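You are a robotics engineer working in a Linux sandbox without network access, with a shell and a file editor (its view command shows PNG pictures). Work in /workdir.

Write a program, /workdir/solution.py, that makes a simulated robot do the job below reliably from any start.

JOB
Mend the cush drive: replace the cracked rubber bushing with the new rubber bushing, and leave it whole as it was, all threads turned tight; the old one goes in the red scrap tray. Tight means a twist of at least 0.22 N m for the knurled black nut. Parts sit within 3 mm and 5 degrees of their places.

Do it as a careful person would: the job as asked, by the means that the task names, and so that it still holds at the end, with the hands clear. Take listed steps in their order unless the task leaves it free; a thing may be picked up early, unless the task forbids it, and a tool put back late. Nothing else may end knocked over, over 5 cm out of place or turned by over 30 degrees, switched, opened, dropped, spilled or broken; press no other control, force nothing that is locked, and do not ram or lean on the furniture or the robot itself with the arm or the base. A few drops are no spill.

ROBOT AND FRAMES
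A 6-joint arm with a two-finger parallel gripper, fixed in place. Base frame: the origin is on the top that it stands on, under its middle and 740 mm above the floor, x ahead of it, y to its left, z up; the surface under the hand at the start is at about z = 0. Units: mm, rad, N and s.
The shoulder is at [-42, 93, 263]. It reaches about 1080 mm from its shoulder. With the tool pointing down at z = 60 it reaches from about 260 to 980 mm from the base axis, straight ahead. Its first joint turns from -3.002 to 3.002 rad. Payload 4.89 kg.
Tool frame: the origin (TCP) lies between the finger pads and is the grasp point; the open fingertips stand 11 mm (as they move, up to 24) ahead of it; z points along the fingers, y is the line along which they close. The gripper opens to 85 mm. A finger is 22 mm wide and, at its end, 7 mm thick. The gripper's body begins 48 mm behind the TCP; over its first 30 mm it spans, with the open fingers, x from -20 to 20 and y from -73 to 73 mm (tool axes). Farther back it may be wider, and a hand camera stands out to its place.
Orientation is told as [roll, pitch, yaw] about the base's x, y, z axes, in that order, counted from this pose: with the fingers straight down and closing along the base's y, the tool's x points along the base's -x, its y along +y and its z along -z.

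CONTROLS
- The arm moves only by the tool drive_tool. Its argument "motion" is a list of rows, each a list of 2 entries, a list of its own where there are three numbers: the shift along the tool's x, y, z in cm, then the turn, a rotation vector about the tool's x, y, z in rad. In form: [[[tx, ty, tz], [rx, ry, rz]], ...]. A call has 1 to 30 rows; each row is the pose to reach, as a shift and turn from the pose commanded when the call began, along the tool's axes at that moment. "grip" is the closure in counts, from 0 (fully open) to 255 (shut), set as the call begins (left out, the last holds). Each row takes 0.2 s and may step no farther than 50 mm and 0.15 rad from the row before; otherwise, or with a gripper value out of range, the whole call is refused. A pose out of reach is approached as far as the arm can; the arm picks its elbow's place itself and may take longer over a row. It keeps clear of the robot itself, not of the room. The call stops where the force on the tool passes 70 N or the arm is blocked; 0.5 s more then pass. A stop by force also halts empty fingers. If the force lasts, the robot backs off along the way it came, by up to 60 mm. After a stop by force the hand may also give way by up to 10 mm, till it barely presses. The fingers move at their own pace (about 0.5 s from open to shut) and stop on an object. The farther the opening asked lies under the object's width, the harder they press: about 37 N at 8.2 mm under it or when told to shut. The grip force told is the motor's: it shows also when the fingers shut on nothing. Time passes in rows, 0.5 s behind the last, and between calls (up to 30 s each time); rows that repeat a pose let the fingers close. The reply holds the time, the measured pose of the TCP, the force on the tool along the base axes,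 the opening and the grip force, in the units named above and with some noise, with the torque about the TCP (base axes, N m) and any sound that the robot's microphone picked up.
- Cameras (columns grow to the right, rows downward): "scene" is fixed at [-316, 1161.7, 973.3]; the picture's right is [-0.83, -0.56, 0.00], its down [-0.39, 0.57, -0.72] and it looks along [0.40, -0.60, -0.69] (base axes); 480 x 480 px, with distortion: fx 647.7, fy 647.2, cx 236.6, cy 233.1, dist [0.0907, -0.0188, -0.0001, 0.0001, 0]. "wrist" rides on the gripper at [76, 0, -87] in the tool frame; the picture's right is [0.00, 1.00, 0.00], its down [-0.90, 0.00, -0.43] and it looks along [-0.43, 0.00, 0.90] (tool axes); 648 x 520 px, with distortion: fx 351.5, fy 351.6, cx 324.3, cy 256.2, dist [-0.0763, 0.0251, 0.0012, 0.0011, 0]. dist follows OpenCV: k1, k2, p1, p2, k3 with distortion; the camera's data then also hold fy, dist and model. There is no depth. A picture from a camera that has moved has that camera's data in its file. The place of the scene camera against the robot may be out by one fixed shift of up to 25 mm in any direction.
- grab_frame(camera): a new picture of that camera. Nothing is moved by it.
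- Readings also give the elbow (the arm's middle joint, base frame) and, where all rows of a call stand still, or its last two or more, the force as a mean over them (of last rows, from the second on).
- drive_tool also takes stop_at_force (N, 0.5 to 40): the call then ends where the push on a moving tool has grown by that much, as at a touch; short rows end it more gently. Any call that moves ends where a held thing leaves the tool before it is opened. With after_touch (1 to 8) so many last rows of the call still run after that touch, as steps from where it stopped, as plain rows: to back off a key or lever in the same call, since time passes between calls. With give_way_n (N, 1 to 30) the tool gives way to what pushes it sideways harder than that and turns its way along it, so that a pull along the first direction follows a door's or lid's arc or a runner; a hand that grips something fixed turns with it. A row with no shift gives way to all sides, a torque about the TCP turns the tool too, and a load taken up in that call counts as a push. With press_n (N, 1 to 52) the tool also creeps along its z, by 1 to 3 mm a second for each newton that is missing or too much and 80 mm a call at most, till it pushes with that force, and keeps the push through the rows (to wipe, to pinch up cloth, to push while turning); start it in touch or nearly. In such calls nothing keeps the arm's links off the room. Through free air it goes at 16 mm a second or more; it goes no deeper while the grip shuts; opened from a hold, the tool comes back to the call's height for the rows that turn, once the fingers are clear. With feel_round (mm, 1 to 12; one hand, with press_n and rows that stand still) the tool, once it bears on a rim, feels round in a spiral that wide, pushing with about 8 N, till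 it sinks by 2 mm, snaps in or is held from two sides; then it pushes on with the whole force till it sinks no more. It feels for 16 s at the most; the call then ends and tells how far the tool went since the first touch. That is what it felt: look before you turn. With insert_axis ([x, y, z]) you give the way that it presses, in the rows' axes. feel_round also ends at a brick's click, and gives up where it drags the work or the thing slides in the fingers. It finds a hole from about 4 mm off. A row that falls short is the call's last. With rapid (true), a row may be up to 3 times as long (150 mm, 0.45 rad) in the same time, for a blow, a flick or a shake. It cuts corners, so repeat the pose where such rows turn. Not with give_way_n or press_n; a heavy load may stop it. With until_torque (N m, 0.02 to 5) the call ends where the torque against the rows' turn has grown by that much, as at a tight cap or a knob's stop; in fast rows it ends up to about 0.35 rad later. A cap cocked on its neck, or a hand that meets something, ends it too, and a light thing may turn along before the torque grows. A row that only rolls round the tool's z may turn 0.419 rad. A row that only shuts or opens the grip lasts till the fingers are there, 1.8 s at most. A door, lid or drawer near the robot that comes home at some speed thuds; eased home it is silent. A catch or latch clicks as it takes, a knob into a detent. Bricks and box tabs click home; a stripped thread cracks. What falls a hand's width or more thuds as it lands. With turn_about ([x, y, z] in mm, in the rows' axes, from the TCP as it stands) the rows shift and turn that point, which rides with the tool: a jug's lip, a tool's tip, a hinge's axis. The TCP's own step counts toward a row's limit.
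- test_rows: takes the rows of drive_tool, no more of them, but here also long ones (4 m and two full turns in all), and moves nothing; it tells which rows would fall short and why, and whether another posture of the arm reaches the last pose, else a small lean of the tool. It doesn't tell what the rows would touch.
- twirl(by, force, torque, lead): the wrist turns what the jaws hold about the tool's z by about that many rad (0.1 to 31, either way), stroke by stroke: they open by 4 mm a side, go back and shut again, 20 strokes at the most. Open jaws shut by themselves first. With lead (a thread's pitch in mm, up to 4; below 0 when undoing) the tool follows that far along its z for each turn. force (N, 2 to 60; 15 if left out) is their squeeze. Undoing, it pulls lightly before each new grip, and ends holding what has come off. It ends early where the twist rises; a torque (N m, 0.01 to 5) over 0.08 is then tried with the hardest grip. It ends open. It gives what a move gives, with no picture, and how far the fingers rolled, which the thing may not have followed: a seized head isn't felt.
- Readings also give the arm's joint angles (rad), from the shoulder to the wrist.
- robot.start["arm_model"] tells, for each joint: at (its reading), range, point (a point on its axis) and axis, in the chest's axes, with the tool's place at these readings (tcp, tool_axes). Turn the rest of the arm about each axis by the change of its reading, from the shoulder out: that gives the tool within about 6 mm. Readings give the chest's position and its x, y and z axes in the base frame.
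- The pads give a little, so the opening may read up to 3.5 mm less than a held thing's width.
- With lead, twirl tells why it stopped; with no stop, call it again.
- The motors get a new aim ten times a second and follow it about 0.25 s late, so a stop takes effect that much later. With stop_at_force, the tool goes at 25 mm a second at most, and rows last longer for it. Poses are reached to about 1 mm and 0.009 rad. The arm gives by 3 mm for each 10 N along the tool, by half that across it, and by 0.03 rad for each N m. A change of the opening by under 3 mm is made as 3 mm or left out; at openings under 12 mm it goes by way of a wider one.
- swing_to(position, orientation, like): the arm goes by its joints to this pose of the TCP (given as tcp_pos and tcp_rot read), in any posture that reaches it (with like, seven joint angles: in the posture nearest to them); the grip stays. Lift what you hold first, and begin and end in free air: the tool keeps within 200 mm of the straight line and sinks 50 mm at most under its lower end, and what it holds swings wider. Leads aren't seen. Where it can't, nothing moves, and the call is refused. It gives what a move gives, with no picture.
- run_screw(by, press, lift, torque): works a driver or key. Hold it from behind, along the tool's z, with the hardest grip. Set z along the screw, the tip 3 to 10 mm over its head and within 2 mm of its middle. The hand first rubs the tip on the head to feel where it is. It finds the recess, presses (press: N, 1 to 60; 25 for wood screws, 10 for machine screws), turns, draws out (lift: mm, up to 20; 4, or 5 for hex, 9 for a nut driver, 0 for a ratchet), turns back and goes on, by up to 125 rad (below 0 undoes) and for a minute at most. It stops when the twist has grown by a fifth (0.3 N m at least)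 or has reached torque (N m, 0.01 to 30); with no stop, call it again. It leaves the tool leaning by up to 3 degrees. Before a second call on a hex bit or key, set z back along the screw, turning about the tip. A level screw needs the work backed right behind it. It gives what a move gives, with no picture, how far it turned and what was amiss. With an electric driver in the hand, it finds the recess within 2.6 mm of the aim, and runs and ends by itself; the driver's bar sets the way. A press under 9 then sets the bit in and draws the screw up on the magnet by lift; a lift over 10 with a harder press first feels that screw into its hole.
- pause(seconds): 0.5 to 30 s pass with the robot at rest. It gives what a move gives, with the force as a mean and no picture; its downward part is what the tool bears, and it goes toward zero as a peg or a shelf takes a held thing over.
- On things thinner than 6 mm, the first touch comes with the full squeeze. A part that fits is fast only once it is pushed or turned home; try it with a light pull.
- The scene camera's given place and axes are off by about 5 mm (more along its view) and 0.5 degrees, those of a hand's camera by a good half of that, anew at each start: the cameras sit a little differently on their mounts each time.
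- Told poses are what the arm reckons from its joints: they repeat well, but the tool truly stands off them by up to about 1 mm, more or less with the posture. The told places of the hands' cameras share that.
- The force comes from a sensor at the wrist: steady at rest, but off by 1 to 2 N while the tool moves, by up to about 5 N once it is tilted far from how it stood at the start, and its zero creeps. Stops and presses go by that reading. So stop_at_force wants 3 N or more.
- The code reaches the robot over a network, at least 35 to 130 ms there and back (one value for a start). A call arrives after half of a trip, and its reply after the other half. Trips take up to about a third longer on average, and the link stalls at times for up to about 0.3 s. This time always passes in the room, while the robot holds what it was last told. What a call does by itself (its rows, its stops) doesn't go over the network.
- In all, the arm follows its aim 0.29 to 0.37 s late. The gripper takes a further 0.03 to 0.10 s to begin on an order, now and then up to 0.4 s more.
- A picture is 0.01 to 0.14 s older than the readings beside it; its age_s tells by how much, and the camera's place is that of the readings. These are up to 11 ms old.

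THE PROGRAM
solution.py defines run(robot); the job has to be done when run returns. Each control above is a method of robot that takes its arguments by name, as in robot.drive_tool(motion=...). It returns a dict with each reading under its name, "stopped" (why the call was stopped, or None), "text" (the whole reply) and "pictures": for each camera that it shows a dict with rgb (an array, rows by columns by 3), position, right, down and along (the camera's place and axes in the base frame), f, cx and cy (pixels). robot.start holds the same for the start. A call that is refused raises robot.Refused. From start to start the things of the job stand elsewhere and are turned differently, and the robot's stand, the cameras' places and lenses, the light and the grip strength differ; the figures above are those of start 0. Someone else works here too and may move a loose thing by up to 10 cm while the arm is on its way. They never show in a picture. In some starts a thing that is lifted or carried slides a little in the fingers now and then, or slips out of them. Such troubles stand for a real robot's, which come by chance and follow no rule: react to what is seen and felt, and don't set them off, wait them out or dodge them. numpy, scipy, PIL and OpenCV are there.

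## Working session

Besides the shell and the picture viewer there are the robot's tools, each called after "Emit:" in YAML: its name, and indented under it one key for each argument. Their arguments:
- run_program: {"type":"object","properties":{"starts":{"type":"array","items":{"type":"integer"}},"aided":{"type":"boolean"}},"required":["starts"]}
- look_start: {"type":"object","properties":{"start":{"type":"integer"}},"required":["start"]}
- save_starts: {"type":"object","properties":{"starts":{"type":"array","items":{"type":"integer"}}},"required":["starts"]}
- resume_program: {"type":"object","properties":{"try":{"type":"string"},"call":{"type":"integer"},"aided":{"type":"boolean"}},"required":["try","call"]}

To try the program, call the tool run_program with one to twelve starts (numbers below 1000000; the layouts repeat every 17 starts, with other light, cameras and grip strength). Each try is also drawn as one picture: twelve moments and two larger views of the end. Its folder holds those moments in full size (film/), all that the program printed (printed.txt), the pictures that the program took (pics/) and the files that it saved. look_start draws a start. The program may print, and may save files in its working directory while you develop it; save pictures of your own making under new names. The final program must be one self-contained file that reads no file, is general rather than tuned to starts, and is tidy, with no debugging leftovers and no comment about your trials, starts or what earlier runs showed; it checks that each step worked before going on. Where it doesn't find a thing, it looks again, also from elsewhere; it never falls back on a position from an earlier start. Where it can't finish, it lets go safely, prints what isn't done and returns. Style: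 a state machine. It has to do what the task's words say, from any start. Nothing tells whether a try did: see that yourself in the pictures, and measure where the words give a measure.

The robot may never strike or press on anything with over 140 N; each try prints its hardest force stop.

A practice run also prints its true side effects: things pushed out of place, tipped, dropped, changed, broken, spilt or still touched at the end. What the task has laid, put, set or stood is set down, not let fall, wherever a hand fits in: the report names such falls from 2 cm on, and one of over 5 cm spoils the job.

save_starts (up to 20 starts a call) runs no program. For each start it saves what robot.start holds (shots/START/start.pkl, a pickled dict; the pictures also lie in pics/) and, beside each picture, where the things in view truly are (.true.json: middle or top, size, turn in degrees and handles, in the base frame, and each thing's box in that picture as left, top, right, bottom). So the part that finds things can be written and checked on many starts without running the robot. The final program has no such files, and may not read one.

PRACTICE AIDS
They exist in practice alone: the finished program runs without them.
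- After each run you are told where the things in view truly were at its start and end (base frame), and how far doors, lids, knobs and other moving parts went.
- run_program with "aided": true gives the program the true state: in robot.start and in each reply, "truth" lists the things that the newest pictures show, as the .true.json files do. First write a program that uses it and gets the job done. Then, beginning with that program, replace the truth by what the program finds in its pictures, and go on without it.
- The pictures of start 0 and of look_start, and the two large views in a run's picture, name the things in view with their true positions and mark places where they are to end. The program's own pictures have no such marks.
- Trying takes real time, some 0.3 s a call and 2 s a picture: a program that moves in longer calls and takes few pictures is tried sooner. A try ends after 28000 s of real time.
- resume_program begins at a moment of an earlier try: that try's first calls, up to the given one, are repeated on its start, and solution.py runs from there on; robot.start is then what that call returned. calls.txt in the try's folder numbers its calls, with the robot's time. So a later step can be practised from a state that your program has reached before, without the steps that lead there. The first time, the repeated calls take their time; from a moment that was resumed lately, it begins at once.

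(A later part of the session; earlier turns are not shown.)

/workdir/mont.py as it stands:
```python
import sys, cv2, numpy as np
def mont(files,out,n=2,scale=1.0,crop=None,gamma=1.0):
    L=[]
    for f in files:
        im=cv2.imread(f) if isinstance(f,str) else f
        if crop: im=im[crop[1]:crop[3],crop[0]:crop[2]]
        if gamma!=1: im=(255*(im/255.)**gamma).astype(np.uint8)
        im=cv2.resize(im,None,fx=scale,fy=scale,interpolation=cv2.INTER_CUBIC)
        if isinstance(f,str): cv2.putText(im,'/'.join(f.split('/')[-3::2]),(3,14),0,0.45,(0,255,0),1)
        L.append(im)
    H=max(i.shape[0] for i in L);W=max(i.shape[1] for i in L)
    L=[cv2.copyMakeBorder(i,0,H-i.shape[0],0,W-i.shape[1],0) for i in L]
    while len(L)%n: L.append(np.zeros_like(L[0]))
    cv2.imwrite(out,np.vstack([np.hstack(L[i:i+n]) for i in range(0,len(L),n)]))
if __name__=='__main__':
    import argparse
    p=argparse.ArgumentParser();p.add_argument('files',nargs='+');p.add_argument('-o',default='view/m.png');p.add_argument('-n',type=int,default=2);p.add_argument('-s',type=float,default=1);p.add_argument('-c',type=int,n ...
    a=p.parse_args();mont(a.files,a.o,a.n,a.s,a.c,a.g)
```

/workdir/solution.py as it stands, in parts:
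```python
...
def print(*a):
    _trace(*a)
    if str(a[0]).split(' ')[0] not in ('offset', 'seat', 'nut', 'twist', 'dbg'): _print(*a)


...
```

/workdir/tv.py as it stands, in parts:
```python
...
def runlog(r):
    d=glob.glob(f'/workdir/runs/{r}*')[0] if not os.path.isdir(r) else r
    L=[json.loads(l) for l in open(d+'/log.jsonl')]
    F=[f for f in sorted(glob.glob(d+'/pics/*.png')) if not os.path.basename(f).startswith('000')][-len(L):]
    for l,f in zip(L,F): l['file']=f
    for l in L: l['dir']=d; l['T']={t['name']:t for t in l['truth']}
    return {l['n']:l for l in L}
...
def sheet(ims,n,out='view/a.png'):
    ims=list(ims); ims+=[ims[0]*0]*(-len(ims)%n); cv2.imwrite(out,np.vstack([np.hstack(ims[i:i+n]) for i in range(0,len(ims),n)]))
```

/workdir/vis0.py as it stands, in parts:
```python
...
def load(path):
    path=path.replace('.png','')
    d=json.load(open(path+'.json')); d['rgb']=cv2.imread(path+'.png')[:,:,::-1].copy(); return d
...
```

View /workdir/start0/pics/000_scene.png

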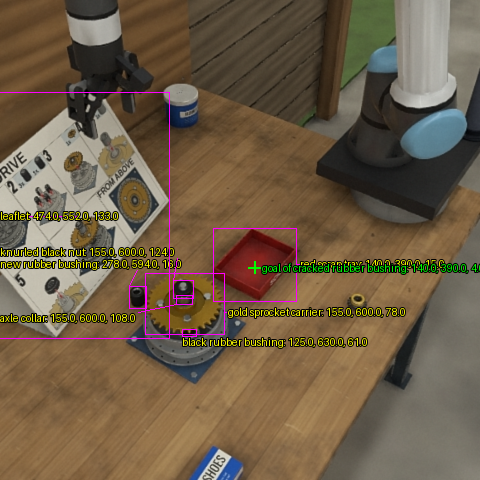

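```bash
cd /workdir; ls runs; ls runs/018_start8 runs/018_start8/pics | head -80; cut -c1-200 runs/018_start8/trace.txt | head -170; cat /tmp/p2.py
```

```text
002_start0
003_start0
004_start0
005_start0
006_start0
007_start0
008_start0
009_start0
010_start0
013_start0
014_start1
014_start14
014_start5
014_start8
015_start0
016_start5
017_start0
017_start2
017_start3
017_start4
017_start6
017_start7
018_start1
018_start10
018_start11
018_start12
018_start13
018_start14
018_start15
018_start16
018_start17
018_start7
018_start8
018_start9
019_start15
020_start15
021_start15
022_start8
runs/018_start8:
calls.txt
film
film.png
log.jsonl
moves.jsonl
pics
printed.txt
solution.py
state_0.txt
state_101.txt
state_113.txt
state_120.txt
state_128.txt
state_134.txt
state_14.txt
state_142.txt
state_148.txt
state_154.txt
state_179.txt
state_183.txt
state_2.txt
state_43.txt
state_51.txt
state_57.txt
state_64.txt
state_73.txt
state_78.txt
state_81.txt
state_88.txt
state_95.txt
trace.txt

runs/018_start8/pics:
000_scene.json
000_scene.png
000_wrist.json
000_wrist.png
002_wrist.json
002_wrist.png
006_wrist.json
006_wrist.png
008_wrist.json
008_wrist.png
012_wrist.json
012_wrist.png
014_wrist.json
014_wrist.png
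016_wrist.json
016_wrist.png
059_wrist.json
059_wrist.png
077_wrist.json
077_wrist.png
085_wrist.json
085_wrist.png
102_wrist.json
102_wrist.png
114_wrist.json
114_wrist.png
122_wrist.json
122_wrist.png
129_wrist.json
129_wrist.png
140_wrist.json
140_wrist.png
144_wrist.json
144_wrist.png
151_wrist.json
151_wrist.png
156_wrist.json
156_wrist.png
160_wrist.json
160_wrist.png
166_wrist.json
166_wrist.png
172_wrist.json
172_wrist.png
175_wrist.json
175_wrist.png
== FIND_DRIVE nut (after call 0)
  1 t1.9 5r  p[419.7,-334.5,339.7] r[0.0,0.0,0.0] q-1.0 F[-0.1,0.3,0.4] T0.01 w85.2  
  2 PIC ([421.0, -357.0, 124.0], 135.0, 0)
== TRUE_CAMERA nut (after call 2)
  3 t3.9 6r  p[419.7,-334.6,339.5] r[-0.001,-0.002,-2.114] q1.1 F[-0.2,0.0,0.0] T0.0 w85.2  
  4 t5.0 2r  p[421.1,-356.2,339.4] r[-0.001,0.0,-2.112] q1.1 F[-0.2,0.7,0.1] T0.0 w85.2  
  5 PIC ([421.0, -357.0, 124.0], 135.0, 0)
  6 t8.0 11r  p[421.2,-356.2,339.8] r[0.0,-0.002,1.855] q-2.9 F[-0.2,0.3,-0.2] T0.01 w85.2  
  7 PIC ([421.0, -357.0, 124.0], 135.0, 0)
  8 t9.2 2r  p[421.1,-356.2,339.7] r[0.0,-0.002,1.052] q-2.1 F[-0.2,0.2,-0.3] T0.0 w85.2  
  9 t10.7 4r  p[421.4,-355.9,214.9] r[0.0,-0.002,1.054] q-2.1 F[-0.4,0.1,0.4] T0.01 w85.2  
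  10 PIC ([421.0, -357.0, 124.0], 135.0, 0)
  11 t12.9 7r  p[421.4,-356.4,214.8] r[-0.001,-0.004,-1.051] q0.0 F[0.1,0.2,0.1] T0.01 w85.2  
  12 PIC ([421.0, -357.0, 124.0], 135.0, 0)
  13 t15.1 7r  p[421.2,-356.6,214.6] r[0.0,0.001,3.134] q2.1 F[-0.1,0.4,0.0] T0.01 w85.2  
  14 PIC ([421.0, -357.0, 124.0], 135.0, 0)
== SURVEY nut (after call 14)
axle [420.64, -357.49] yaw 45.03 cam [-1.2 -0.4 -1.4] [-0.2 -0.3  1.5] tray [ 281.1 -198.5] new [ 256.4 -360.3] spot [ 532.6 -521.5]
== UNSCREW nut (after call 14)
  15 t23.9 2r {'grip': 119} p[421.2,-356.6,214.6] r[0.0,0.001,3.136] q2.1 F[-0.07,0.46,0.01] T0.01 w45.1  
  16 t25.1 2r  p[421.2,-356.6,214.5] r[0.0,0.002,2.436] q2.8 F[-0.3,0.3,0.2] T0.0 w45.1  
  17 t26.2 2r  p[420.9,-357.6,184.3] r[0.0,0.002,2.438] q2.8 F[-0.5,0.2,0.6] T0.02 w45.1  
  18 t27.3 2r  p[420.8,-356.8,160.7] r[0.0,0.002,2.438] q2.8 F[0.0,0.3,0.7] T0.01 w45.1  
  19 t28.8 1r {'stop_at_force': 7} p[420.5,-356.9,142.2] r[0.0,0.002,2.438] q2.8 F[0.2,0.1,0.0] T0.01 w45.1  
  20 t30.8 2r {'grip': 255} p[420.3,-357.2,142.3] r[0.002,0.002,2.438] q2.8 F[-0.14,-0.1,0.37] T-0.02 w33.6  
  21 t34.3 14r  p[420.5,-357.2,143.9] r[0.002,0.001,1.751] q-2.8 F[-0.6,0.1,0.5] T-0.03 w33.6  
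  22 t38.3 15r {'grip': 119} p[420.4,-357.1,143.4] r[-0.004,0.0,2.435] q2.8 F[-0.4,-0.1,0.0] T0.0 w46.0  
  23 t39.6 2r {'grip': 255} p[420.3,-357.3,143.5] r[-0.003,0.0,2.438] q2.8 F[-0.32,-0.27,-0.02] T-0.03 w32.9  
  24 t43.1 14r  p[420.5,-357.1,144.6] r[-0.004,0.0,1.75] q-2.8 F[-0.8,0.1,-0.1] T-0.04 w32.9  
  25 t47.0 15r {'grip': 119} p[420.4,-357.2,144.7] r[0.0,-0.002,2.437] q2.8 F[-0.1,-0.2,-0.5] T0.0 w45.1  
  26 t48.4 2r {'grip': 255} p[420.4,-357.2,144.9] r[0.0,0.0,2.435] q2.8 F[-0.34,-0.2,-0.23] T0.0 w33.6  
  27 t51.9 14r  p[420.6,-357.2,146.2] r[0.0,-0.002,1.752] q-2.8 F[-1.1,0.3,0.2] T-0.03 w33.6  
  28 t55.8 15r {'grip': 119} p[420.5,-357.2,145.7] r[-0.002,-0.004,2.44] q2.8 F[-0.1,0.1,-0.1] T0.0 w46.0  
  29 t57.9 2r {'grip': 255} p[420.4,-357.4,145.9] r[-0.002,-0.004,2.44] q2.8 F[-0.07,0.12,-0.05] T0.0 w34.0  
  30 t61.4 14r  p[420.5,-357.0,147.3] r[-0.002,0.002,1.752] q-2.8 F[-0.4,0.4,0.2] T-0.04 w34.0  
  31 t65.4 15r {'grip': 119} p[420.3,-357.1,147.7] r[0.0,0.0,2.436] q2.8 F[-0.6,0.1,-0.3] T0.0 w46.0  
  32 t67.4 2r {'grip': 255} p[420.3,-357.1,147.7] r[0.0,0.0,2.436] q2.8 F[-0.49,-0.1,-0.18] T0.0 w33.1  
  33 t71.0 14r  p[420.5,-357.0,148.9] r[-0.002,0.001,1.754] q-2.8 F[-0.2,0.5,0.2] T-0.04 w33.1  
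  34 t75.0 15r {'grip': 119} p[420.4,-357.0,148.5] r[-0.002,0.0,2.436] q2.8 F[0.1,-0.3,0.1] T-0.01 w45.1  
  35 t76.3 2r {'grip': 255} p[420.4,-357.1,148.6] r[0.0,0.0,2.434] q2.8 F[0.11,-0.2,0.26] T0.0 w33.6  
  36 t79.8 14r  p[420.7,-356.9,150.0] r[-0.002,0.0,1.749] q-2.8 F[-0.9,0.2,0.4] T-0.04 w33.6  
  37 t83.7 15r {'grip': 119} p[420.4,-357.3,150.5] r[-0.002,0.0,2.436] q2.8 F[0.0,0.1,-0.1] T0.0 w45.6  
  38 t85.8 2r {'grip': 255} p[420.3,-357.3,150.3] r[0.0,0.0,2.435] q2.8 F[-0.1,-0.01,-0.07] T-0.01 w34.0  
  39 t89.3 14r  p[420.8,-357.4,151.3] r[0.0,0.0,1.759] q-2.8 F[-0.4,-0.1,-0.2] T-0.01 w34.0  
  40 t90.6 3r  p[420.8,-357.4,151.3] r[0.0,0.0,1.759] q-2.8 F[-0.44,0.03,-0.24] T-0.01 w34.0  
  41 t92.2 4r  p[420.6,-357.4,153.3] r[0.001,0.0,1.759] q-2.8 F[-0.62,0.06,-1.19] T-0.02 w34.0  
  42 t93.1 1r  p[420.8,-357.5,151.4] r[0.0,0.0,1.759] q-2.8 F[-0.5,0.0,0.4] T0.01 w34.0  
  43 t94.4 1r {'stop_at_force': 12} p[420.8,-357.6,165.5] r[0.001,-0.002,1.759] q-2.8 F[-0.5,0.1,-0.8] T-0.01 w34.0  
== PARK nut (after call 43)
  44 t95.7 3r  p[420.7,-357.5,240.0] r[0.001,-0.002,1.759] q-2.8 F[-0.3,0.3,-1.0] T-0.02 w34.0  
  45 t97.5 5r  p[500.9,-221.8,239.8] r[0.0,-0.002,1.759] q-2.5 F[-0.2,0.0,-0.6] T0.0 w34.0  
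  46 PIC ([501.0, -222.0, 221.0], -140.0, 0)
  47 t99.1 4r  p[500.8,-221.7,239.9] r[-0.002,-0.002,0.188] q-0.9 F[0.0,-0.2,-0.8] T0.0 w34.0  
  48 t101.2 7r  p[500.6,-221.6,70.0] r[-0.002,-0.002,0.188] q-0.9 F[-0.2,0.1,-0.5] T0.0 w34.0  
  49 t104.4 7r {'stop_at_force': 4} p[500.8,-221.6,25.3] r[0.0,-0.002,0.188] q-0.9 F[0.0,-0.3,0.5] T0.01 w34.0 TOUCH 
  50 t105.8 2r {'grip': 119} p[500.7,-221.6,25.2] r[0.0,-0.002,0.188] q-0.9 F[-0.22,-0.22,0.29] T0.01 w45.1  
  51 t107.5 5r  p[500.8,-221.2,184.1] r[-0.002,-0.002,0.188] q-0.9 F[-0.3,0.2,-0.5] T-0.01 w45.1  
== TAKE_OUT collar (after call 51)
  52 t108.8 2r {'grip': 141} p[500.8,-221.2,184.2] r[-0.002,-0.002,0.188] q-0.9 F[-0.24,0.17,-0.42] T-0.01 w37.9  
  53 t110.5 5r  p[420.7,-357.6,184.3] r[0.0,-0.002,0.188] q-1.2 F[0.0,0.6,0.0] T0.0 w37.9  
  54 t111.7 2r  p[420.4,-357.4,146.7] r[0.0,-0.002,0.188] q-1.2 F[-0.1,0.3,-0.1] T0.01 w37.9  
  55 t113.2 1r {'stop_at_force': 7} p[420.8,-357.5,125.5] r[-0.002,-0.002,0.188] q-1.2 F[-0.4,-0.4,0.3] T0.0 w37.9  
  56 t114.6 2r {'grip': 255} p[420.7,-357.3,125.6] r[-0.002,-0.002,0.188] q-1.2 F[-0.53,-0.02,0.37] T0.0 w25.9  
  57 t116.9 1r {'stop_at_force': 40} p[420.5,-357.0,165.4] r[-0.002,-0.002,0.188] q-1.2 F[-0.4,0.2,-1.1] T-0.02 w25.9  
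== PARK collar (after call 57)
  58 t118.2 3r  p[420.6,-357.0,240.2] r[0.0,-0.002,0.188] q-1.2 F[-0.5,0.4,-0.8] T-0.01 w25.9  
  59 t120.2 6r  p[425.1,-165.6,239.9] r[0.0,-0.002,0.188] q-1.0 F[-0.4,-0.3,-0.2] T-0.01 w25.9  
  60 PIC ([425.0, -165.0, 222.0], 135.0, 0)
  61 t122.0 5r  p[424.2,-165.2,71.5] r[-0.002,-0.002,0.188] q-1.0 F[-0.4,0.0,-0.1] T0.01 w25.9  
  62 t125.3 7r {'stop_at_force': 4} p[424.7,-165.6,26.6] r[0.0,-0.002,0.188] q-1.0 F[-0.1,0.4,0.9] T0.02 w25.9 TOUCH 
  63 t126.6 2r {'grip': 141} p[424.7,-165.5,26.5] r[-0.002,-0.002,0.188] q-1.0 F[-0.32,0.24,0.28] T0.0 w37.9  
  64 t128.4 5r  p[425.1,-165.7,183.9] r[-0.002,-0.002,0.188] q-1.0 F[-0.3,0.1,-0.3] T-0.01 w37.9  
== TAKE_OUT sprocket carrier (after call 64)
  65 t129.7 3r  p[424.7,-165.5,240.2] r[-0.002,-0.002,0.188] q-1.0 F[-0.4,0.1,0.1] T-0.01 w37.9  
  66 t132.2 9r  p[532.6,-521.7,239.0] r[0.0,-0.002,0.188] q-1.2 F[-0.2,-0.1,-0.1] T-0.01 w37.9  
  67 PIC ([421.0, -357.0, 78.0], 135.0, 0)
  68 t133.6 2r {'grip': 87} p[532.8,-521.5,239.0] r[0.0,0.007,0.189] q-1.2 F[-0.4,0.04,0.07] T0.01 w55.9  
  69 t135.6 6r  p[420.7,-357.3,184.1] r[0.004,0.007,0.784] q-1.8 F[-0.5,-0.1,-0.5] T0.0 w55.9  
  70 t136.9 3r  p[420.9,-357.5,129.1] r[0.0,-0.002,0.784] q-1.8 F[-0.2,-0.1,0.2] T0.01 w55.9  
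  71 t138.2 1r {'stop_at_force': 7} p[421.0,-357.4,113.4] r[0.0,0.0,0.784] q-1.8 F[-0.2,0.3,0.0] T0.01 w55.9  
  72 t140.3 2r {'grip': 255} p[420.8,-357.2,113.4] r[0.0,0.0,0.784] q-1.8 F[-0.5,0.47,0.0] T-0.01 w43.9  
  73 t143.5 2r {'stop_at_force': 40} p[420.2,-357.3,173.1] r[0.0,-0.002,0.784] q-1.8 F[-0.1,0.1,-5.7] T-0.02 w43.9  
== PARK sprocket carrier (after call 73)
  74 t144.6 2r  p[420.4,-358.1,216.5] r[0.0,-0.002,0.784] q-1.8 F[-0.6,0.1,-5.1] T-0.01 w43.9  
  75 t147.3 10r  p[532.2,-521.9,100.7] r[0.0,-0.002,0.784] q-1.8 F[-0.2,-0.1,-5.0] T0.02 w43.9  
  76 t150.6 7r {'stop_at_force': 4} p[532.3,-521.6,56.2] r[0.0,-0.002,0.784] q-1.8 F[-0.5,0.1,-5.0] T0.0 w43.9 TOUCH 
  77 t151.9 2r {'grip': 87} p[532.3,-521.7,56.2] r[0.0,-0.002,0.784] q-1.8 F[-0.34,0.05,-0.97] T0.0 w56.9  
  78 t153.5 4r  p[532.4,-522.0,184.4] r[0.0,-0.002,0.784] q-1.8 F[-0.4,-0.1,-0.2] T-0.01 w56.9  
== FIND_CRACKED cracked bushing (after call 78)
  79 t154.8 3r  p[532.6,-521.9,240.2] r[0.0,-0.002,0.784] q-1.8 F[-0.6,-0.2,-0.2] T-0.02 w56.9  
  80 t156.7 6r  p[420.9,-357.5,240.4] r[0.0,-0.002,0.784] q-1.8 F[0.0,-0.2,0.1] T0.0 w56.9  
  81 PIC ([421.0, -315.0, 61.0], 135.0, 0)
== TAKE_OUT cracked bushing (after call 81)
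  82 t158.1 2r {'grip': 143} p[420.9,-357.7,240.4] r[0.0,-0.002,0.784] q-1.8 F[-0.06,-0.12,0.0] T0.0 w37.6  
  83 t160.2 6r  p[420.8,-357.8,240.3] r[-0.002,-0.003,-1.574] q0.5 F[-0.2,-0.3,0.0] T0.01 w37.6  
  84 t161.5 3r  p[421.0,-314.7,184.3] r[-0.002,-0.004,-1.573] q0.6 F[-0.1,0.0,-0.1] T0.0 w37.6  
  85 t162.8 3r  p[421.1,-315.1,106.6] r[-0.003,0.0,-1.572] q0.6 F[-0.2,0.0,0.2] T0.0 w37.6  
  86 t164.2 1r {'stop_at_force': 7} p[420.9,-315.2,90.7] r[-0.003,0.0,-1.572] q0.6 F[0.0,0.3,0.3] T0.01 w37.6  
  87 t165.8 2r {'grip': 255} p[420.9,-315.2,90.7] r[-0.003,0.0,-1.572] q0.6 F[-0.17,0.26,0.28] T0.01 w26.8  
  88 t167.4 1r {'stop_at_force': 40} p[420.9,-315.0,113.5] r[-0.002,0.0,-1.572] q0.6 F[-0.4,0.1,-0.9] T0.0 w26.8  
== SCRAP cracked bushing (after call 88)
  89 t169.1 5r  p[421.0,-315.0,260.2] r[-0.003,0.0,-1.572] q0.6 F[-0.3,-0.1,-0.9] T-0.01 w26.8  
  90 t170.9 5r  p[281.9,-198.5,260.4] r[-0.003,0.0,-1.572] q0.4 F[0.0,-0.4,-0.7] T0.0 w26.8  
  91 PIC ([282.0, -198.0, 231.0], 135.0, 0)
  92 t172.7 5r  p[281.9,-200.3,95.1] r[-0.002,0.0,-1.572] q0.4 F[-0.3,-0.1,-0.4] T0.02 w26.8  
  93 t175.9 7r {'stop_at_force': 4} p[281.7,-200.2,49.6] r[-0.003,0.0,-1.572] q0.4 F[-0.5,0.2,-0.3] T0.0 w26.8 TOUCH 
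  94 t177.2 2r {'grip': 137} p[281.7,-200.2,49.5] r[-0.003,0.0,-1.572] q0.4 F[-0.55,0.25,0.01] T0.01 w39.1  
  95 t178.8 4r  p[282.1,-200.4,183.9] r[-0.003,0.0,-1.572] q0.4 F[-0.1,0.1,-1.0] T-0.01 w39.1  
== PICK_UP new bushing (after call 95)
  96 t179.9 2r {'grip': 131} p[282.1,-200.4,184.0] r[-0.003,0.0,-1.572] q0.4 F[-0.21,-0.06,-0.69] T-0.01 w42.4  
  97 t182.4 9r  p[256.2,-359.9,116.9] r[0.002,0.005,-1.96] q0.6 F[-0.3,0.0,0.1] T0.01 w42.4  
  98 PIC ([257.0, -360.0, 16.0], -82.0, 0)
  99 t184.7 3r  p[256.4,-360.3,62.4] r[-0.003,-0.002,-1.968] q0.6 F[-0.4,0.1,0.3] T0.0 w42.4  
  100 t186.1 1r {'stop_at_force': 7} p[256.4,-360.4,44.7] r[-0.003,-0.002,-1.968] q0.6 F[-0.4,0.0,0.2] T0.01 w42.4  
  101 t187.5 2r {'grip': 255} p[256.2,-359.6,44.9] r[-0.003,-0.002,-1.968] q0.6 F[-0.44,0.08,0.38] T0.01 w28.1  
== FIT new bushing (after call 101)
  102 t189.2 5r  p[256.4,-360.0,204.6] r[-0.003,-0.002,-1.968] q0.6 F[-0.1,0.1,-0.9] T-0.01 w28.1  
  103 t191.7 9r  p[420.9,-314.9,125.8] r[0.002,0.002,-1.576] q0.6 F[-0.2,0.1,-0.2] T0.0 w28.1  
  104 PIC ([421.0, -314.0, 97.0], -60.0, 1)
offset [-0.2 -0.4]
  105 t192.9 2r  p[420.6,-314.7,115.6] r[0.002,0.002,-1.576] q0.6 F[-0.3,0.1,-0.6] T0.0 w28.1  
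  106 t194.3 7r {'stop_at_force': 6} p[420.7,-315.8,107.5] r[0.0,-0.002,-1.576] q0.6 F[-0.1,-2.0,0.2] T0.01 w28.1 TOUCH 
  107 t205.8 3r {'press_n': 12,'feel_round': 4} p[420.4,-319.8,101.6] r[0.004,0.021,-1.566] q0.6 F[-1.46,-3.04,7.57] T0.02 w28.1 stopped in row 3: it sank and bears again,or is held from two sides; th
  108 t206.8 7r {'stop_at_force': 6} p[420.4,-319.8,101.6] r[0.004,0.019,-1.566] q0.6 F[0.1,0.3,1.0] T0.03 w28.1 TOUCH 
  109 t214.1 3r {'press_n': 12,'feel_round': 4} p[420.7,-316.4,88.9] r[0.0,0.018,-1.56] q0.6 F[-1.31,1.02,6.8] T0.0 w28.1 stopped in row 3: it sank and bears again,or is held from two sides; the comma
  110 t215.4 3r {'stop_at_force': 6} p[420.7,-316.4,88.9] r[0.0,0.019,-1.562] q0.6 F[-0.3,-0.1,1.2] T0.01 w28.1 TOUCH 
  111 t216.7 2r {'grip': 143} p[420.7,-316.4,88.9] r[0.0,0.019,-1.562] q0.6 F[-0.27,-0.1,0.52] T0.01 w36.8  
  112 t218.3 4r  p[421.0,-318.1,209.2] r[0.0,0.018,-1.56] q0.6 F[0.0,0.0,-0.4] T-0.01 w36.8  
  113 PIC ([421.0, -315.0, 61.0], -56.0, 0)
seat check [ 0.1 -0.2]
== PICK_UP sprocket carrier (after call 113)
  114 t219.7 2r {'grip': 81} p[421.0,-318.1,209.1] r[0.0,0.018,-1.56] q0.6 F[-0.05,0.05,-0.24] T-0.02 w58.0  
  115 t220.8 2r  p[421.3,-318.8,209.0] r[-0.014,0.01,-2.356] q1.3 F[-0.5,0.3,-0.3] T-0.02 w58.0  
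  116 t223.2 8r  p[532.0,-521.8,176.2] r[0.0,0.0,-2.356] q1.3 F[0.0,0.1,0.1] T0.01 w58.0  
  117 PIC ([532.0, -521.0, 21.0], 135.0, 0)
  118 t224.8 4r  p[532.0,-521.8,71.8] r[0.0,0.0,-2.356] q1.3 F[-0.1,0.1,0.3] T0.01 w58.0  
  119 t226.1 1r {'stop_at_force': 7} p[532.0,-521.7,56.5] r[0.0,0.0,-2.356] q1.3 F[-0.4,-0.2,0.3] T0.0 w58.0  
  120 t227.5 2r {'grip': 255} p[531.9,-521.5,56.5] r[0.0,0.0,-2.356] q1.3 F[-0.47,0.25,0.7] T0.0 w43.9  
== FIT sprocket carrier (after call 120)
  121 t229.2 5r  p[532.2,-521.6,216.3] r[0.0,0.0,-2.356] q1.3 F[-0.1,0.1,-5.5] T-0.02 w43.9  
  122 t231.5 8r  p[420.4,-357.4,186.9] r[0.0,0.0,-2.356] q1.3 F[-0.2,0.3,-4.9] T0.01 w43.9  
  123 PIC ([421.0, -357.0, 151.0], 135.0, 0)
offset [-0.3 -0.3]
  124 t232.8 2r  p[420.3,-357.6,176.7] r[0.0,0.0,-2.356] q1.3 F[-0.2,0.1,-4.6] T0.01 w43.9  
  125 t237.0 8r {'stop_at_force': 10} p[420.6,-357.7,113.6] r[0.0,0.0,-2.356] q1.3 F[-0.4,0.4,-2.3] T0.0 w43.9 TOUCH 
  126 t238.3 2r {'grip': 87} p[420.6,-357.6,113.5] r[0.0,0.0,-2.356] q1.3 F[-0.35,0.13,-0.55] T0.0 w56.9  
  127 t239.6 3r  p[420.5,-357.3,209.0] r[0.0,0.0,-2.356] q1.3 F[-0.1,0.2,-0.2] T-0.01 w56.9  
  128 PIC ([421.0, -357.0, 78.0], 135.0, 0)
seat check [ 0.1 -0.2]
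== PICK_UP collar (after call 128)
  129 t241.0 2r {'grip': 135} p[420.5,-357.3,209.1] r[0.0,0.0,-2.356] q1.3 F[-0.18,0.22,-0.19] T-0.01 w39.6  
  130 t243.8 10r  p[424.8,-165.3,103.4] r[-0.004,0.0,-1.964] q1.2 F[-0.4,0.4,0.4] T0.01 w39.6  
  131 PIC ([425.0, -165.0, 9.0], 135.0, 0)
  132 t245.4 3r  p[425.1,-165.8,47.9] r[-0.004,0.0,-1.964] q1.2 F[-0.2,0.2,0.1] T0.01 w39.6  
  133 t247.0 1r {'stop_at_force': 7} p[425.0,-165.3,26.7] r[-0.004,0.0,-1.964] q1.2 F[-0.1,0.1,-0.1] T0.01 w39.6  
  134 t248.5 2r {'grip': 255} p[425.0,-165.2,26.7] r[-0.004,0.0,-1.964] q1.2 F[-0.32,0.27,0.43] T0.0 w25.6  
== FIT collar (after call 134)
  135 t250.2 5r  p[425.0,-165.2,186.6] r[-0.002,0.0,-1.964] q1.2 F[-0.6,0.3,-0.6] T-0.01 w25.6  
  136 t252.6 8r  p[420.4,-357.5,178.7] r[0.0,0.0,-1.964] q0.9 F[-0.3,0.0,-0.2] T0.0 w25.6  
  137 PIC ([420.0, -358.0, 161.0], 135.0, 0)
offset [-0.3 -0.5]
  138 t253.8 2r  p[420.5,-357.3,168.5] r[0.0,-0.002,-1.964] q0.9 F[-0.6,-0.2,-0.1] T0.0 w25.6  
  139 t256.9 7r {'stop_at_force': 6} p[420.7,-357.2,125.7] r[0.0,-0.002,-1.964] q0.9 F[-0.5,0.2,0.5] T0.0 w25.6 TOUCH 
  140 t258.2 2r {'grip': 141} p[420.7,-357.2,125.7] r[0.0,-0.002,-1.964] q0.9 F[-0.49,0.12,0.15] T0.0 w37.6  
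  141 t259.6 3r  p[420.5,-356.8,208.9] r[0.0,-0.002,-1.964] q0.9 F[-0.2,0.0,-0.4] T-0.02 w37.6  
  142 PIC ([421.0, -357.0, 108.0], 135.0, 0)
seat check [-0.3 -0.4]
== PICK_UP nut (after call 142)
  143 t261.0 2r {'grip': 113} p[420.6,-356.8,208.8] r[0.0,-0.002,-1.964] q0.9 F[-0.19,0.0,-0.39] T-0.02 w47.5  
  144 t263.5 9r  p[501.0,-221.7,99.1] r[0.002,0.004,-1.571] q0.8 F[-0.1,0.2,-0.1] T-0.01 w47.5  
def T(self,part):
    t=[t for t in self.arm.reply.get('truth',[]) if t['name']==_NAMES[part.name]]
    return (np.array(t[0]['centre']),t[0]['yaw'],t[0]['tilt']) if t else None
def shots(self,part,xy,yaw):
    arm=self.arm
    for z,dy in ((105,0),(105,0.8),(105,-1.5),(250,0.5)):
        arm.go(xy,z,yaw+dy); arm.look()
    arm.roll(0); print(part.name,'now',T(self,part))
def tip(self,part,centre,yaw,l0,l1,low):
    arm=self.arm
    arm.open_to(part.opening+4)
    self.go(centre[:2],120,yaw)
    ax=tool_axes(0,l0,yaw)[:,2]; tcp=centre-ax*(22-6); tcp[2]=max(tcp[2],26.5)
    arm.move(tcp+[0,0,45],turn=wrap(yaw-arm.yaw),lean=l0); arm.look()
    print('touch',arm.feel(45,6),arm.shut_on(part.shape.width),arm.reply['width'])
    rel=(centre-arm.position)@arm.axes
    arm.move(arm.position+[0,0,30],lean=l0)
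    arm.move(at_height(centre[:2],low+25)-tool_axes(0,l1,yaw)@rel,lean=l1)
    print('down',arm.feel(40,5,gently=24),arm.position,T(self,part),arm.force)
    arm.open_to(part.opening+4); arm.move(arm.position+[0,0,70],lean=l1); arm.move(at_height(centre[:2],120))
def _take(self):
    arm=self.arm
    for part in (self.nut,self.collar):
        self.moves.insert(0,(part,Place.DRIVE))
        out=part.xy-self.axle; away=np.arctan2(out[1],out[0]); rad=np.arctan2(*(part.xy-arm.pivot)[::-1])
        yaw=-0.45 if part is self.nut else 0.35
        print(part.name,part.xy,'away',away,'yaw',yaw)
        self.go(part.xy,200,yaw); arm.look()
        tip(self,part,at_height(part.xy,part.shape.height/2),yaw,-0.42,1.12,part.shape.radius)
        arm.look(); arm.roll(0); c=T(self,part)[0]
        shots(self,part,c[:2],yaw)
        if T(self,part)[2] in range(80,100):
            tip(self,part,T(self,part)[0],yaw,-0.35,0.79,13)
            arm.look(); arm.roll(0); c=T(self,part)[0]
            shots(self,part,c[:2],yaw)
        part.xy=c[:2]
        self.moves.pop(0)
    self.moves=[(self.collar,Place.DRIVE),(self.nut,Place.DRIVE)]
    return State.NEXT_MOVE
Job.take_out=_take
```

```bash
cd /workdir; cat > /tmp/v1.py <<'E'
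import sys; sys.path.insert(0,'/workdir')
from tv import *
L=runlog('018_start8')
ims=[]
for n in (2,7,10,81,98,113):
    ims.append(cv2.imread(L[n]['file']))
sheet(ims,3)
E
python3 /tmp/v1.py; python3 an.py 018 | cut -c1-220; python3 an.py 017 | cut -c1-220
```

```text
runs/018_start1
  slide 89 SCRAP cracked bushing [0.5, 0.3, 3.5, 0.0, 1.0] w26.8 z260.3
  moved 114..116 PICK_UP sprocket carrier: gold sprocket carrier [[378.0, -194.0, 21.0], -45.0, 0] -> [[329.0, -215.0, 21.0], -42.0, 0]
  moved 117..118 PICK_UP sprocket carrier: gold sprocket carrier [[329.0, -215.0, 21.0], -42.0, 0] -> [[332.0, -219.0, 21.0], -42.0, 0]
runs/018_start10
  slide 57 PARK collar [0.5, -0.2, -0.6, 5.0, 0.0] w25.6 z239.7
runs/018_start11

runs/018_start12

runs/018_start13
  moved 112..113 SCRAP cracked bushing: new rubber bushing [[291.0, 697.0, 16.0], -148.0, 0] -> [[279.0, 672.0, 14.0], 156.0, 90]
runs/018_start14

runs/018_start15
  slide 108 FIT new bushing [2.2, 0.3, -1.9, -3.3, 15.0] w28.0 z102.4
  slide 110 FIT new bushing [0.2, 0.0, -0.4, -3.2, 1.0] w27.7 z102.0
runs/018_start16

runs/018_start17
  moved 113..115 PICK_UP sprocket carrier: gold sprocket carrier [[191.0, 796.0, 21.0], -90.0, 0] -> [[263.0, 780.0, 21.0], -93.0, 0]
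  moved 116..117 PICK_UP sprocket carrier: gold sprocket carrier [[263.0, 780.0, 21.0], -93.0, 0] -> [[250.0, 781.0, 21.0], -93.0, 0]
runs/018_start7
  moved 98..100 PICK_UP new bushing: new rubber bushing [[525.0, -417.0, 16.0], -74.0, 0] -> [[482.0, -460.0, 16.0], -70.0, 0]
  moved 100..101 PICK_UP new bushing: new rubber bushing [[482.0, -460.0, 16.0], -70.0, 0] -> [[466.0, -477.0, 16.0], -69.0, 0]
runs/018_start8
  slide 106 FIT new bushing [1.2, -0.0, -0.1, 0.0, 3.0] w28.1 z107.5
  slide 107 FIT new bushing [0.4, 0.2, -0.8, 2.4, 8.0] w28.1 z101.6
  slide 109 FIT new bushing [-1.4, -0.2, -0.7, 0.7, -10.0] w28.1 z88.9
runs/018_start9
  slide 104 FIT new bushing [0.4, 0.6, 2.5, -3.1, 0.0] w27.4 z203.7
runs/017_start0

runs/017_start2

runs/017_start3

runs/017_start4
  slide 92 SCRAP cracked bushing [0.2, -0.1, 3.0, 0.0, 0.0] w26.9 z260.1
runs/017_start6
  slide 76 PARK sprocket carrier [-0.2, 0.6, 3.2, 0.0, 0.0] w44.0 z101.2
  slide 109 FIT new bushing [0.2, 0.4, -0.8, 0.1, 3.0] w27.6 z107.1
  slide 110 FIT new bushing [-0.8, 0.1, 0.1, 4.5, -2.0] w27.2 z89.2
  slide 123 FIT sprocket carrier [1.0, -0.4, 0.7, -359.5, 0.0] w44.0 z186.1
runs/017_start7
```

View /workdir/view/a.png

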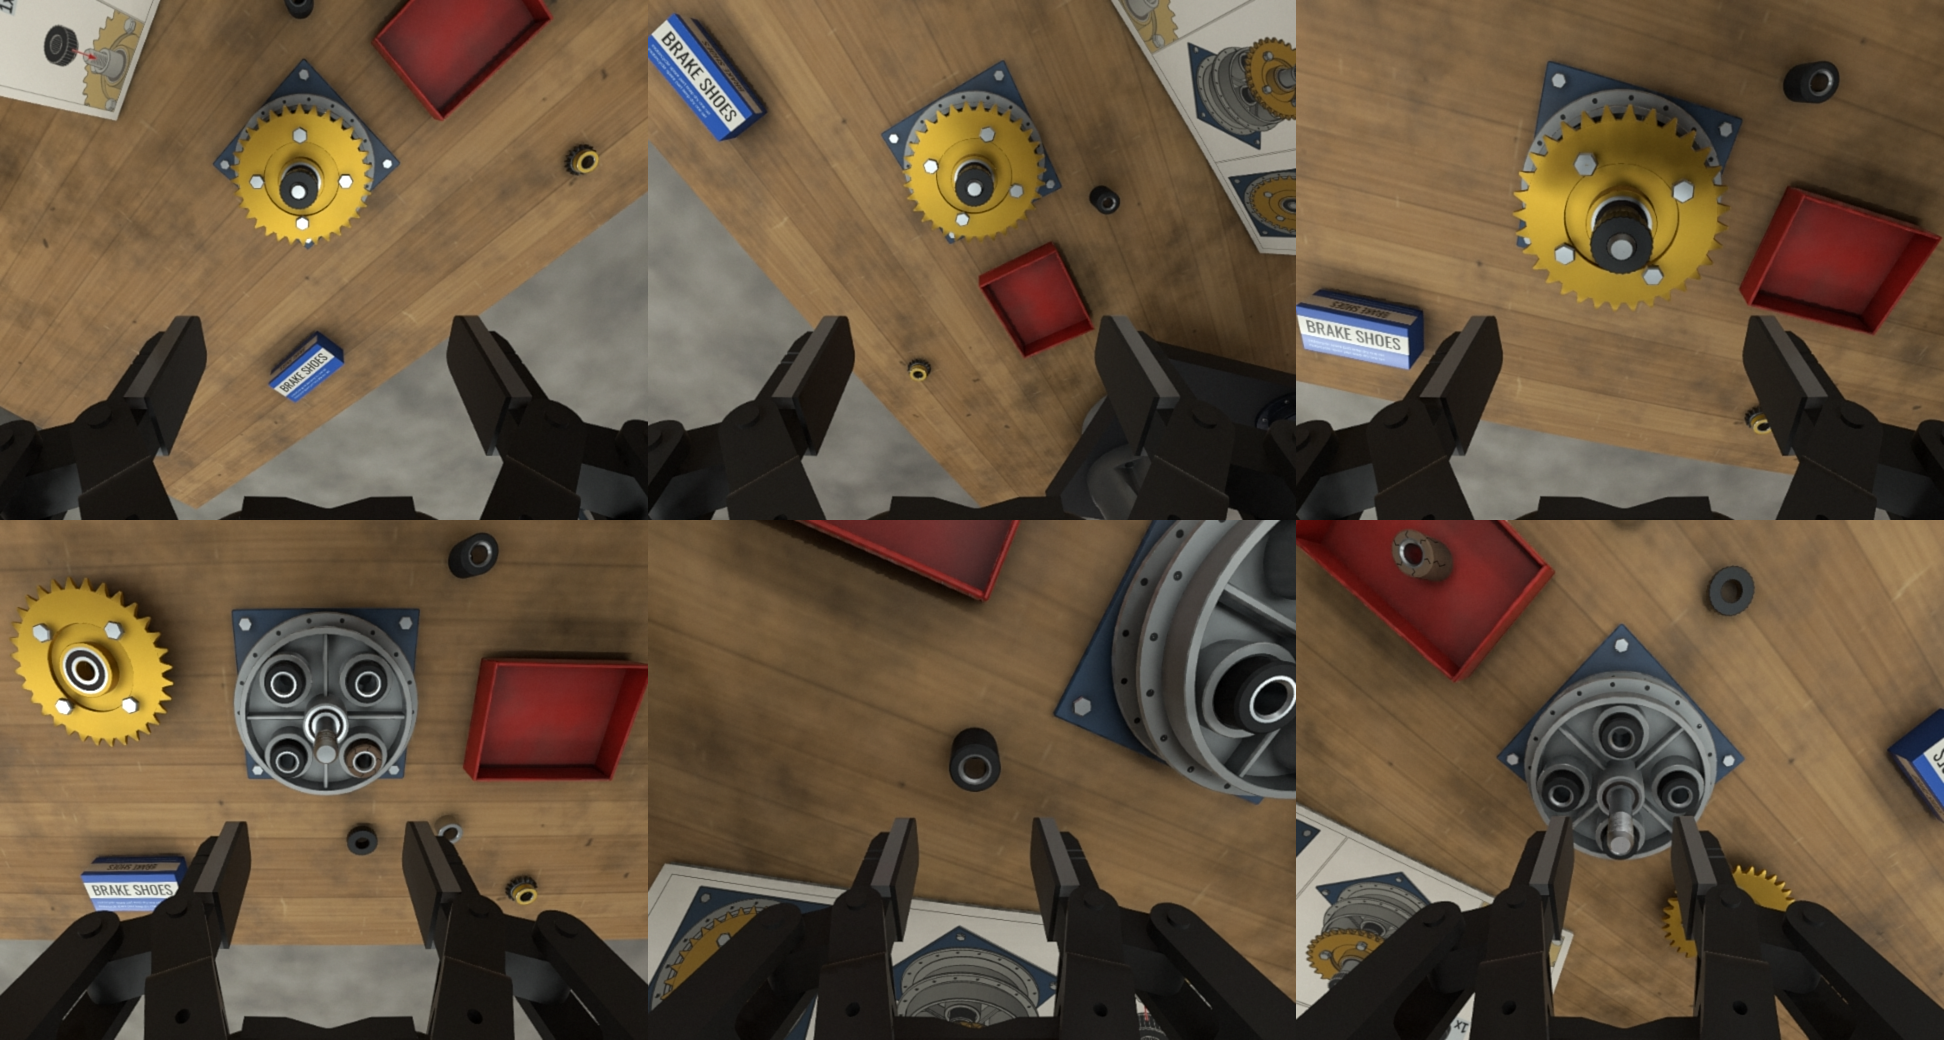

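```bash
cd /workdir; tail -32 runs/021_start15/solution.py; cut -c1-210 runs/021_start15/trace.txt | tail -32; grep -h twist runs/018*/trace.txt runs/017*/trace.txt; grep -n "1\.1[0-9]*,\|0\.7[89][0-9]*," runs/022_start8/trace.txt | cut -c1-200 | head -20; python3 - <<'E'
import pickle
d=pickle.load(open('/workdir/shots/8/start.pkl','rb')); print(d['arm_model'])
E
```

```text
        q.__dict__.update({k: v for k, v in p.items() if k not in ('shape', 'place')}); P.append(q)
    def dec(e):
        k, v = e
        if k == 'P': return P[v]
        if k == 'L': return Place[v]
        if k == 'B':
            b = Bench.__new__(Bench); b.__dict__.update(v); b.places = grid(b.drive, (len(b.bare) // 2) * b.STEP, b.STEP); return b
        if k in 'lt': return (list if k == 'l' else tuple)(dec(x) for x in v)
        return v
    return {k: dec(v) for k, v in d.items()}, arm, State[st]

object.__setattr__(BUSHING,'grip',33)
def _fit(self):
    arm, part = self.arm, self.part
    seat = self.pocket
    def rel():
        t=[t for t in arm.reply['truth'] if t['name']=='new rubber bushing'][0]
        return t['tilt']
    self.go(seat, 65+self.hang+16, self.seat_yaw(part)); arm.look()
    for off in [(0,0),(0,-1),(0,1),(1,0),(-1,0),(-1,-1),(0,-2),(0,2),(2,0),(-2,0),(0,-3)]:
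        arm.move(at_height(seat+off, 65+self.hang+5))
        p0=arm.position[:2]-seat
        arm.feel(14, 4, gently=14)
        a=f'{off} at{p0} foot{arm.position[2]-self.hang:.1f} F{arm.force}'
        for k in range(2):
          if arm.position[2]-self.hang>58:
            arm.drive([(np.zeros(3),[0,0,x]) for x in (0,.15,.3,.15,0,-.15,-.3,-.15,0)], press_n=6+3*k)
            a+=f' | tw foot{arm.position[2]-self.hang:.1f} F{arm.force} d{arm.position[:2]-seat} {rel()}'
        print(a)
        arm.roll(0, 65+self.hang+5-arm.aim[2], hold=1)
    return State.DONE
Job.fit=_fit
  126 t221.4 8r {'stop_at_force': 4} p[526.4,-280.5,95.4] r[-0.003,0.002,-1.574] q0.8 F[0.4,-0.6,-0.3] T0.03 w28.0 TOUCH 
  127 t223.9 9r {'press_n': 6} p[526.5,-280.4,88.5] r[0.0,0.0,-1.569] q0.8 F[-0.6,0.7,5.5] T0.03 w27.7  
(-1, -1) at[-0.8 -1.7] foot62.7 F[ 0.4 -0.6 -0.3] | tw foot55.8 F[-0.6  0.7  5.5] d[-0.5 -1.3] 1
  128 t225.0 2r  p[525.9,-280.6,102.7] r[0.0,0.0,-1.574] q0.8 F[0.5,0.3,-1.2] T0.0 w27.7  
  129 t226.0 2r  p[526.7,-280.8,102.5] r[0.0,0.0,-1.574] q0.8 F[0.3,0.3,-0.5] T0.0 w27.7  
  130 t227.9 8r {'stop_at_force': 4} p[526.7,-281.4,96.2] r[0.0,0.0,-1.574] q0.8 F[0.5,0.2,-0.3] T0.0 w27.7 TOUCH 
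  131 t230.3 9r {'press_n': 6} p[526.8,-280.9,88.5] r[0.0,0.001,-1.573] q0.8 F[-1.0,1.1,5.5] T0.04 w27.7  
(0, -2) at[-0.3 -1.7] foot63.5 F[ 0.5  0.2 -0.3] | tw foot55.8 F[-1.   1.1  5.5] d[-0.2 -1.8] 0
  132 t231.5 2r  p[526.8,-280.9,102.4] r[0.002,0.002,-1.574] q0.8 F[0.2,-0.1,-0.6] T0.01 w27.7  
  133 t232.5 2r  p[526.8,-277.7,102.8] r[0.002,0.002,-1.574] q0.8 F[0.4,-0.1,-0.5] T-0.01 w27.7  
  134 t234.3 8r {'stop_at_force': 4} p[527.0,-278.1,97.3] r[0.002,0.0,-1.574] q0.8 F[0.3,-0.2,-0.1] T0.0 w27.7 TOUCH 
  135 t236.8 9r {'press_n': 6} p[526.5,-279.0,95.9] r[-0.002,-0.003,-1.567] q0.8 F[-4.0,-4.4,6.2] T0.06 w27.2  
  136 t239.2 9r {'press_n': 9} p[526.6,-278.9,88.5] r[0.0,-0.007,-1.571] q0.8 F[-3.5,-3.6,7.5] T0.1 w27.2  
(0, 2) at[-0.2  1.4] foot64.6 F[ 0.3 -0.2 -0.1] | tw foot63.2 F[-4.  -4.4  6.2] d[-0.5  0.1] 0 | tw foot55.8 F[-3.5 -3.6  7.5] d[-0.4  0.2] 1
  137 t240.3 2r  p[527.2,-277.2,102.1] r[0.0,-0.001,-1.573] q0.8 F[0.2,-0.1,-0.9] T-0.02 w27.2  
  138 t241.4 2r  p[528.9,-278.8,101.8] r[0.0,-0.002,-1.575] q0.8 F[0.4,0.0,-0.4] T0.0 w27.2  
  139 t243.0 8r {'stop_at_force': 4} p[528.7,-279.0,97.0] r[0.0,-0.004,-1.575] q0.8 F[-0.5,0.2,0.2] T0.02 w27.2 TOUCH 
  140 t245.5 9r {'press_n': 6} p[527.8,-279.3,95.8] r[-0.003,-0.002,-1.573] q0.8 F[-5.6,0.0,5.5] T0.06 w27.2  
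  141 t248.2 9r {'press_n': 9} p[527.1,-279.5,88.8] r[-0.004,-0.003,-1.569] q0.8 F[-8.4,-0.3,6.2] T0.14 w27.2  
(2, 0) at[1.9 0.3] foot64.3 F[-0.5  0.2  0.2] | tw foot63.1 F[-5.6  0.   5.5] d[ 0.8 -0.2] 1 | tw foot56.1 F[-8.4 -0.3  6.2] d[ 0.1 -0.4] 1
  142 t249.2 2r  p[528.9,-278.9,101.9] r[0.002,0.002,-1.574] q0.8 F[0.4,0.0,-1.2] T-0.01 w27.2  
  143 t250.3 2r  p[525.4,-279.3,101.6] r[0.002,0.0,-1.574] q0.8 F[-0.1,0.0,-0.8] T-0.01 w27.2  
  144 t252.2 8r {'stop_at_force': 4} p[525.7,-279.7,95.5] r[0.005,0.0,-1.574] q0.8 F[2.9,-0.6,-1.7] T-0.01 w27.2 TOUCH 
  145 t254.6 9r {'press_n': 6} p[525.9,-280.5,88.6] r[0.003,-0.007,-1.564] q0.8 F[1.2,-2.8,4.3] T0.09 w27.2  
(-2, 0) at[-1.6 -0.2] foot62.8 F[ 2.9 -0.6 -1.7] | tw foot55.9 F[ 1.2 -2.8  4.3] d[-1.1 -1.4] 1
  146 t255.7 2r  p[524.5,-279.0,101.2] r[0.004,-0.003,-1.567] q0.8 F[-0.1,-0.3,-1.5] T-0.02 w27.2  
  147 t256.8 2r  p[526.3,-282.0,100.9] r[0.004,-0.003,-1.567] q0.8 F[-0.1,0.4,-0.5] T-0.01 w27.2  
  148 t258.5 8r {'stop_at_force': 4} p[527.0,-281.8,96.6] r[0.004,-0.002,-1.567] q0.8 F[0.4,0.3,0.4] T0.01 w27.2 TOUCH 
  149 t261.0 9r {'press_n': 6} p[527.5,-281.1,95.8] r[0.002,0.003,-1.562] q0.8 F[0.6,3.7,2.8] T0.02 w27.2  
  150 t263.5 9r {'press_n': 9} p[527.0,-280.8,88.6] r[0.003,0.002,-1.562] q0.8 F[1.0,5.9,6.4] T0.1 w27.2  
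(0, -3) at[-0.7 -2.9] foot63.9 F[0.4 0.3 0.4] | tw foot63.1 F[0.6 3.7 2.8] d[ 0.5 -2. ] 0 | tw foot55.9 F[1.  5.9 6.4] d[ 0.  -1.7] 0
  151 t264.5 2r  p[526.6,-282.4,102.0] r[0.004,-0.003,-1.566] q0.8 F[0.6,-0.2,-1.1] T-0.01 w27.2  
twist [0.34, 0.19, 0.27, 0.02, 0.01, 0.14, 0.07, 0.24, 0.35, 0.61]
twist [0.03, 0.03, 0.05, 0.04, 0.03, 0.01, 0.21, 0.35, 0.34, 0.25, 0.23, 0.27, 0.22, 0.06, 0.07, 0.06, 0.26, 0.29, 0.39]
twist [0.4]
twist [0.34, 0.45]
15:  76 t145.4 13r  p[517.8,-229.9,48.8] r[0.002,1.122,-0.46] q-0.1 F[1.0,1.8,-3.2] T0.23 w33.6  
16:  77 t148.1 13r {'stop_at_force': 5} p[517.9,-229.9,23.7] r[0.0,1.121,-0.457] q-0.1 F[0.6,2.0,-0.8] T0.24 w33.6 TOUCH 
18:  78 t149.4 2r {'grip': 107} p[517.9,-229.9,23.7] r[0.0,1.121,-0.457] q-0.1 F[0.86,1.98,-1.95] T0.26 w49.9  
19:  79 t150.8 3r  p[518.0,-230.0,93.9] r[0.0,1.121,-0.457] q-0.1 F[0.8,2.1,-2.4] T0.23 w49.9  
42:  100 t177.2 10r  p[503.6,-244.0,49.4] r[-0.002,0.789,-0.454] q-0.2 F[-0.1,1.6,-2.1] T0.1 w32.9  
43:  101 t179.8 13r {'stop_at_force': 5} p[503.7,-243.9,24.3] r[-0.002,0.789,-0.452] q-0.2 F[-0.5,1.7,-0.5] T0.12 w32.9 TOUCH 
45:  102 t181.1 2r {'grip': 107} p[503.7,-243.9,24.3] r[-0.002,0.789,-0.452] q-0.2 F[-0.07,1.48,-1.19] T0.1 w49.2  
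46:  103 t182.5 3r  p[503.6,-244.0,94.1] r[-0.001,0.787,-0.452] q-0.2 F[0.2,1.4,-1.7] T0.09 w49.2  
72:  126 t209.8 13r  p[441.3,-159.8,44.8] r[-0.012,1.119,0.339] q-0.4 F[1.9,-0.6,-1.6] T-0.17 w25.9  
73:  127 t212.4 13r {'stop_at_force': 5} p[440.5,-159.7,20.2] r[-0.01,1.119,0.34] q-0.4 F[1.8,-0.7,-0.5] T-0.15 w25.9 TOUCH 
75:  128 t213.7 2r {'grip': 129} p[440.5,-159.6,20.2] r[-0.01,1.119,0.34] q-0.4 F[1.91,-0.37,-1.0] T-0.17 w42.0  
76:  129 t215.0 3r  p[440.6,-159.9,90.1] r[0.009,1.117,0.349] q-0.4 F[1.9,-0.7,-1.4] T-0.2 w42.0  
99:  150 t240.6 10r  p[434.4,-155.1,49.4] r[-0.003,0.791,0.348] q-0.6 F[0.6,-0.8,-0.8] T-0.12 w25.6  
100:  151 t243.2 13r {'stop_at_force': 5} p[433.2,-155.0,24.7] r[-0.002,0.791,0.349] q-0.6 F[0.9,-0.7,1.0] T-0.1 w25.6 TOUCH 
102:  152 t244.6 2r {'grip': 129} p[433.2,-155.0,24.7] r[-0.002,0.791,0.349] q-0.6 F[0.99,-0.7,-0.22] T-0.14 w42.4  
103:  153 t245.9 3r  p[433.2,-155.2,94.5] r[-0.002,0.791,0.349] q-0.6 F[0.2,-1.1,-1.0] T-0.16 w42.4  
{'at': [-0.73374, -0.16389, 0.0, 1.77552, 1.61251, 1.57132, -0.73339], 'range': [[-2.96706, 2.96706], [-1.65806, 1.95477], [0.0, 0.0], [0.03491, 2.86234], [-1.15192, 4.76475], [-2.96706, 2.96706], [-3.05433, 3.05433]], 'point': [[60.0, 0.0, 0.0], [152.4, 102.5, 0.0], [152.4, 102.5, 0.0], [13.2, 51.6, 419.3], [304.1, -210.7, 403.4], [389.1, -116.4, 403.4], [463.4, -183.4, 303.5]], 'axis': [[0.0, 0.0, 1.0], [0.6697, 0.7426, 0.0], [0.0, 0.0, 0.0], [0.6697, 0.7426, 0.0], [-0.6697, -0.7426, 0.0], [-0.7426, 0.6697, -0.0009], [0.0003, -0.0011, -1.0]], 'slides': [False, False, False, False, False, False, False], 'tcp': [463.5, -183.6, 161.4], 'tool_axes': [[-1.0, 0.0004, -0.0003], [0.0004, 1.0, -0.0011], [0.0003, -0.0011, -1.0]]}grep: runs/017*/trace.txt: No such file or directory
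```

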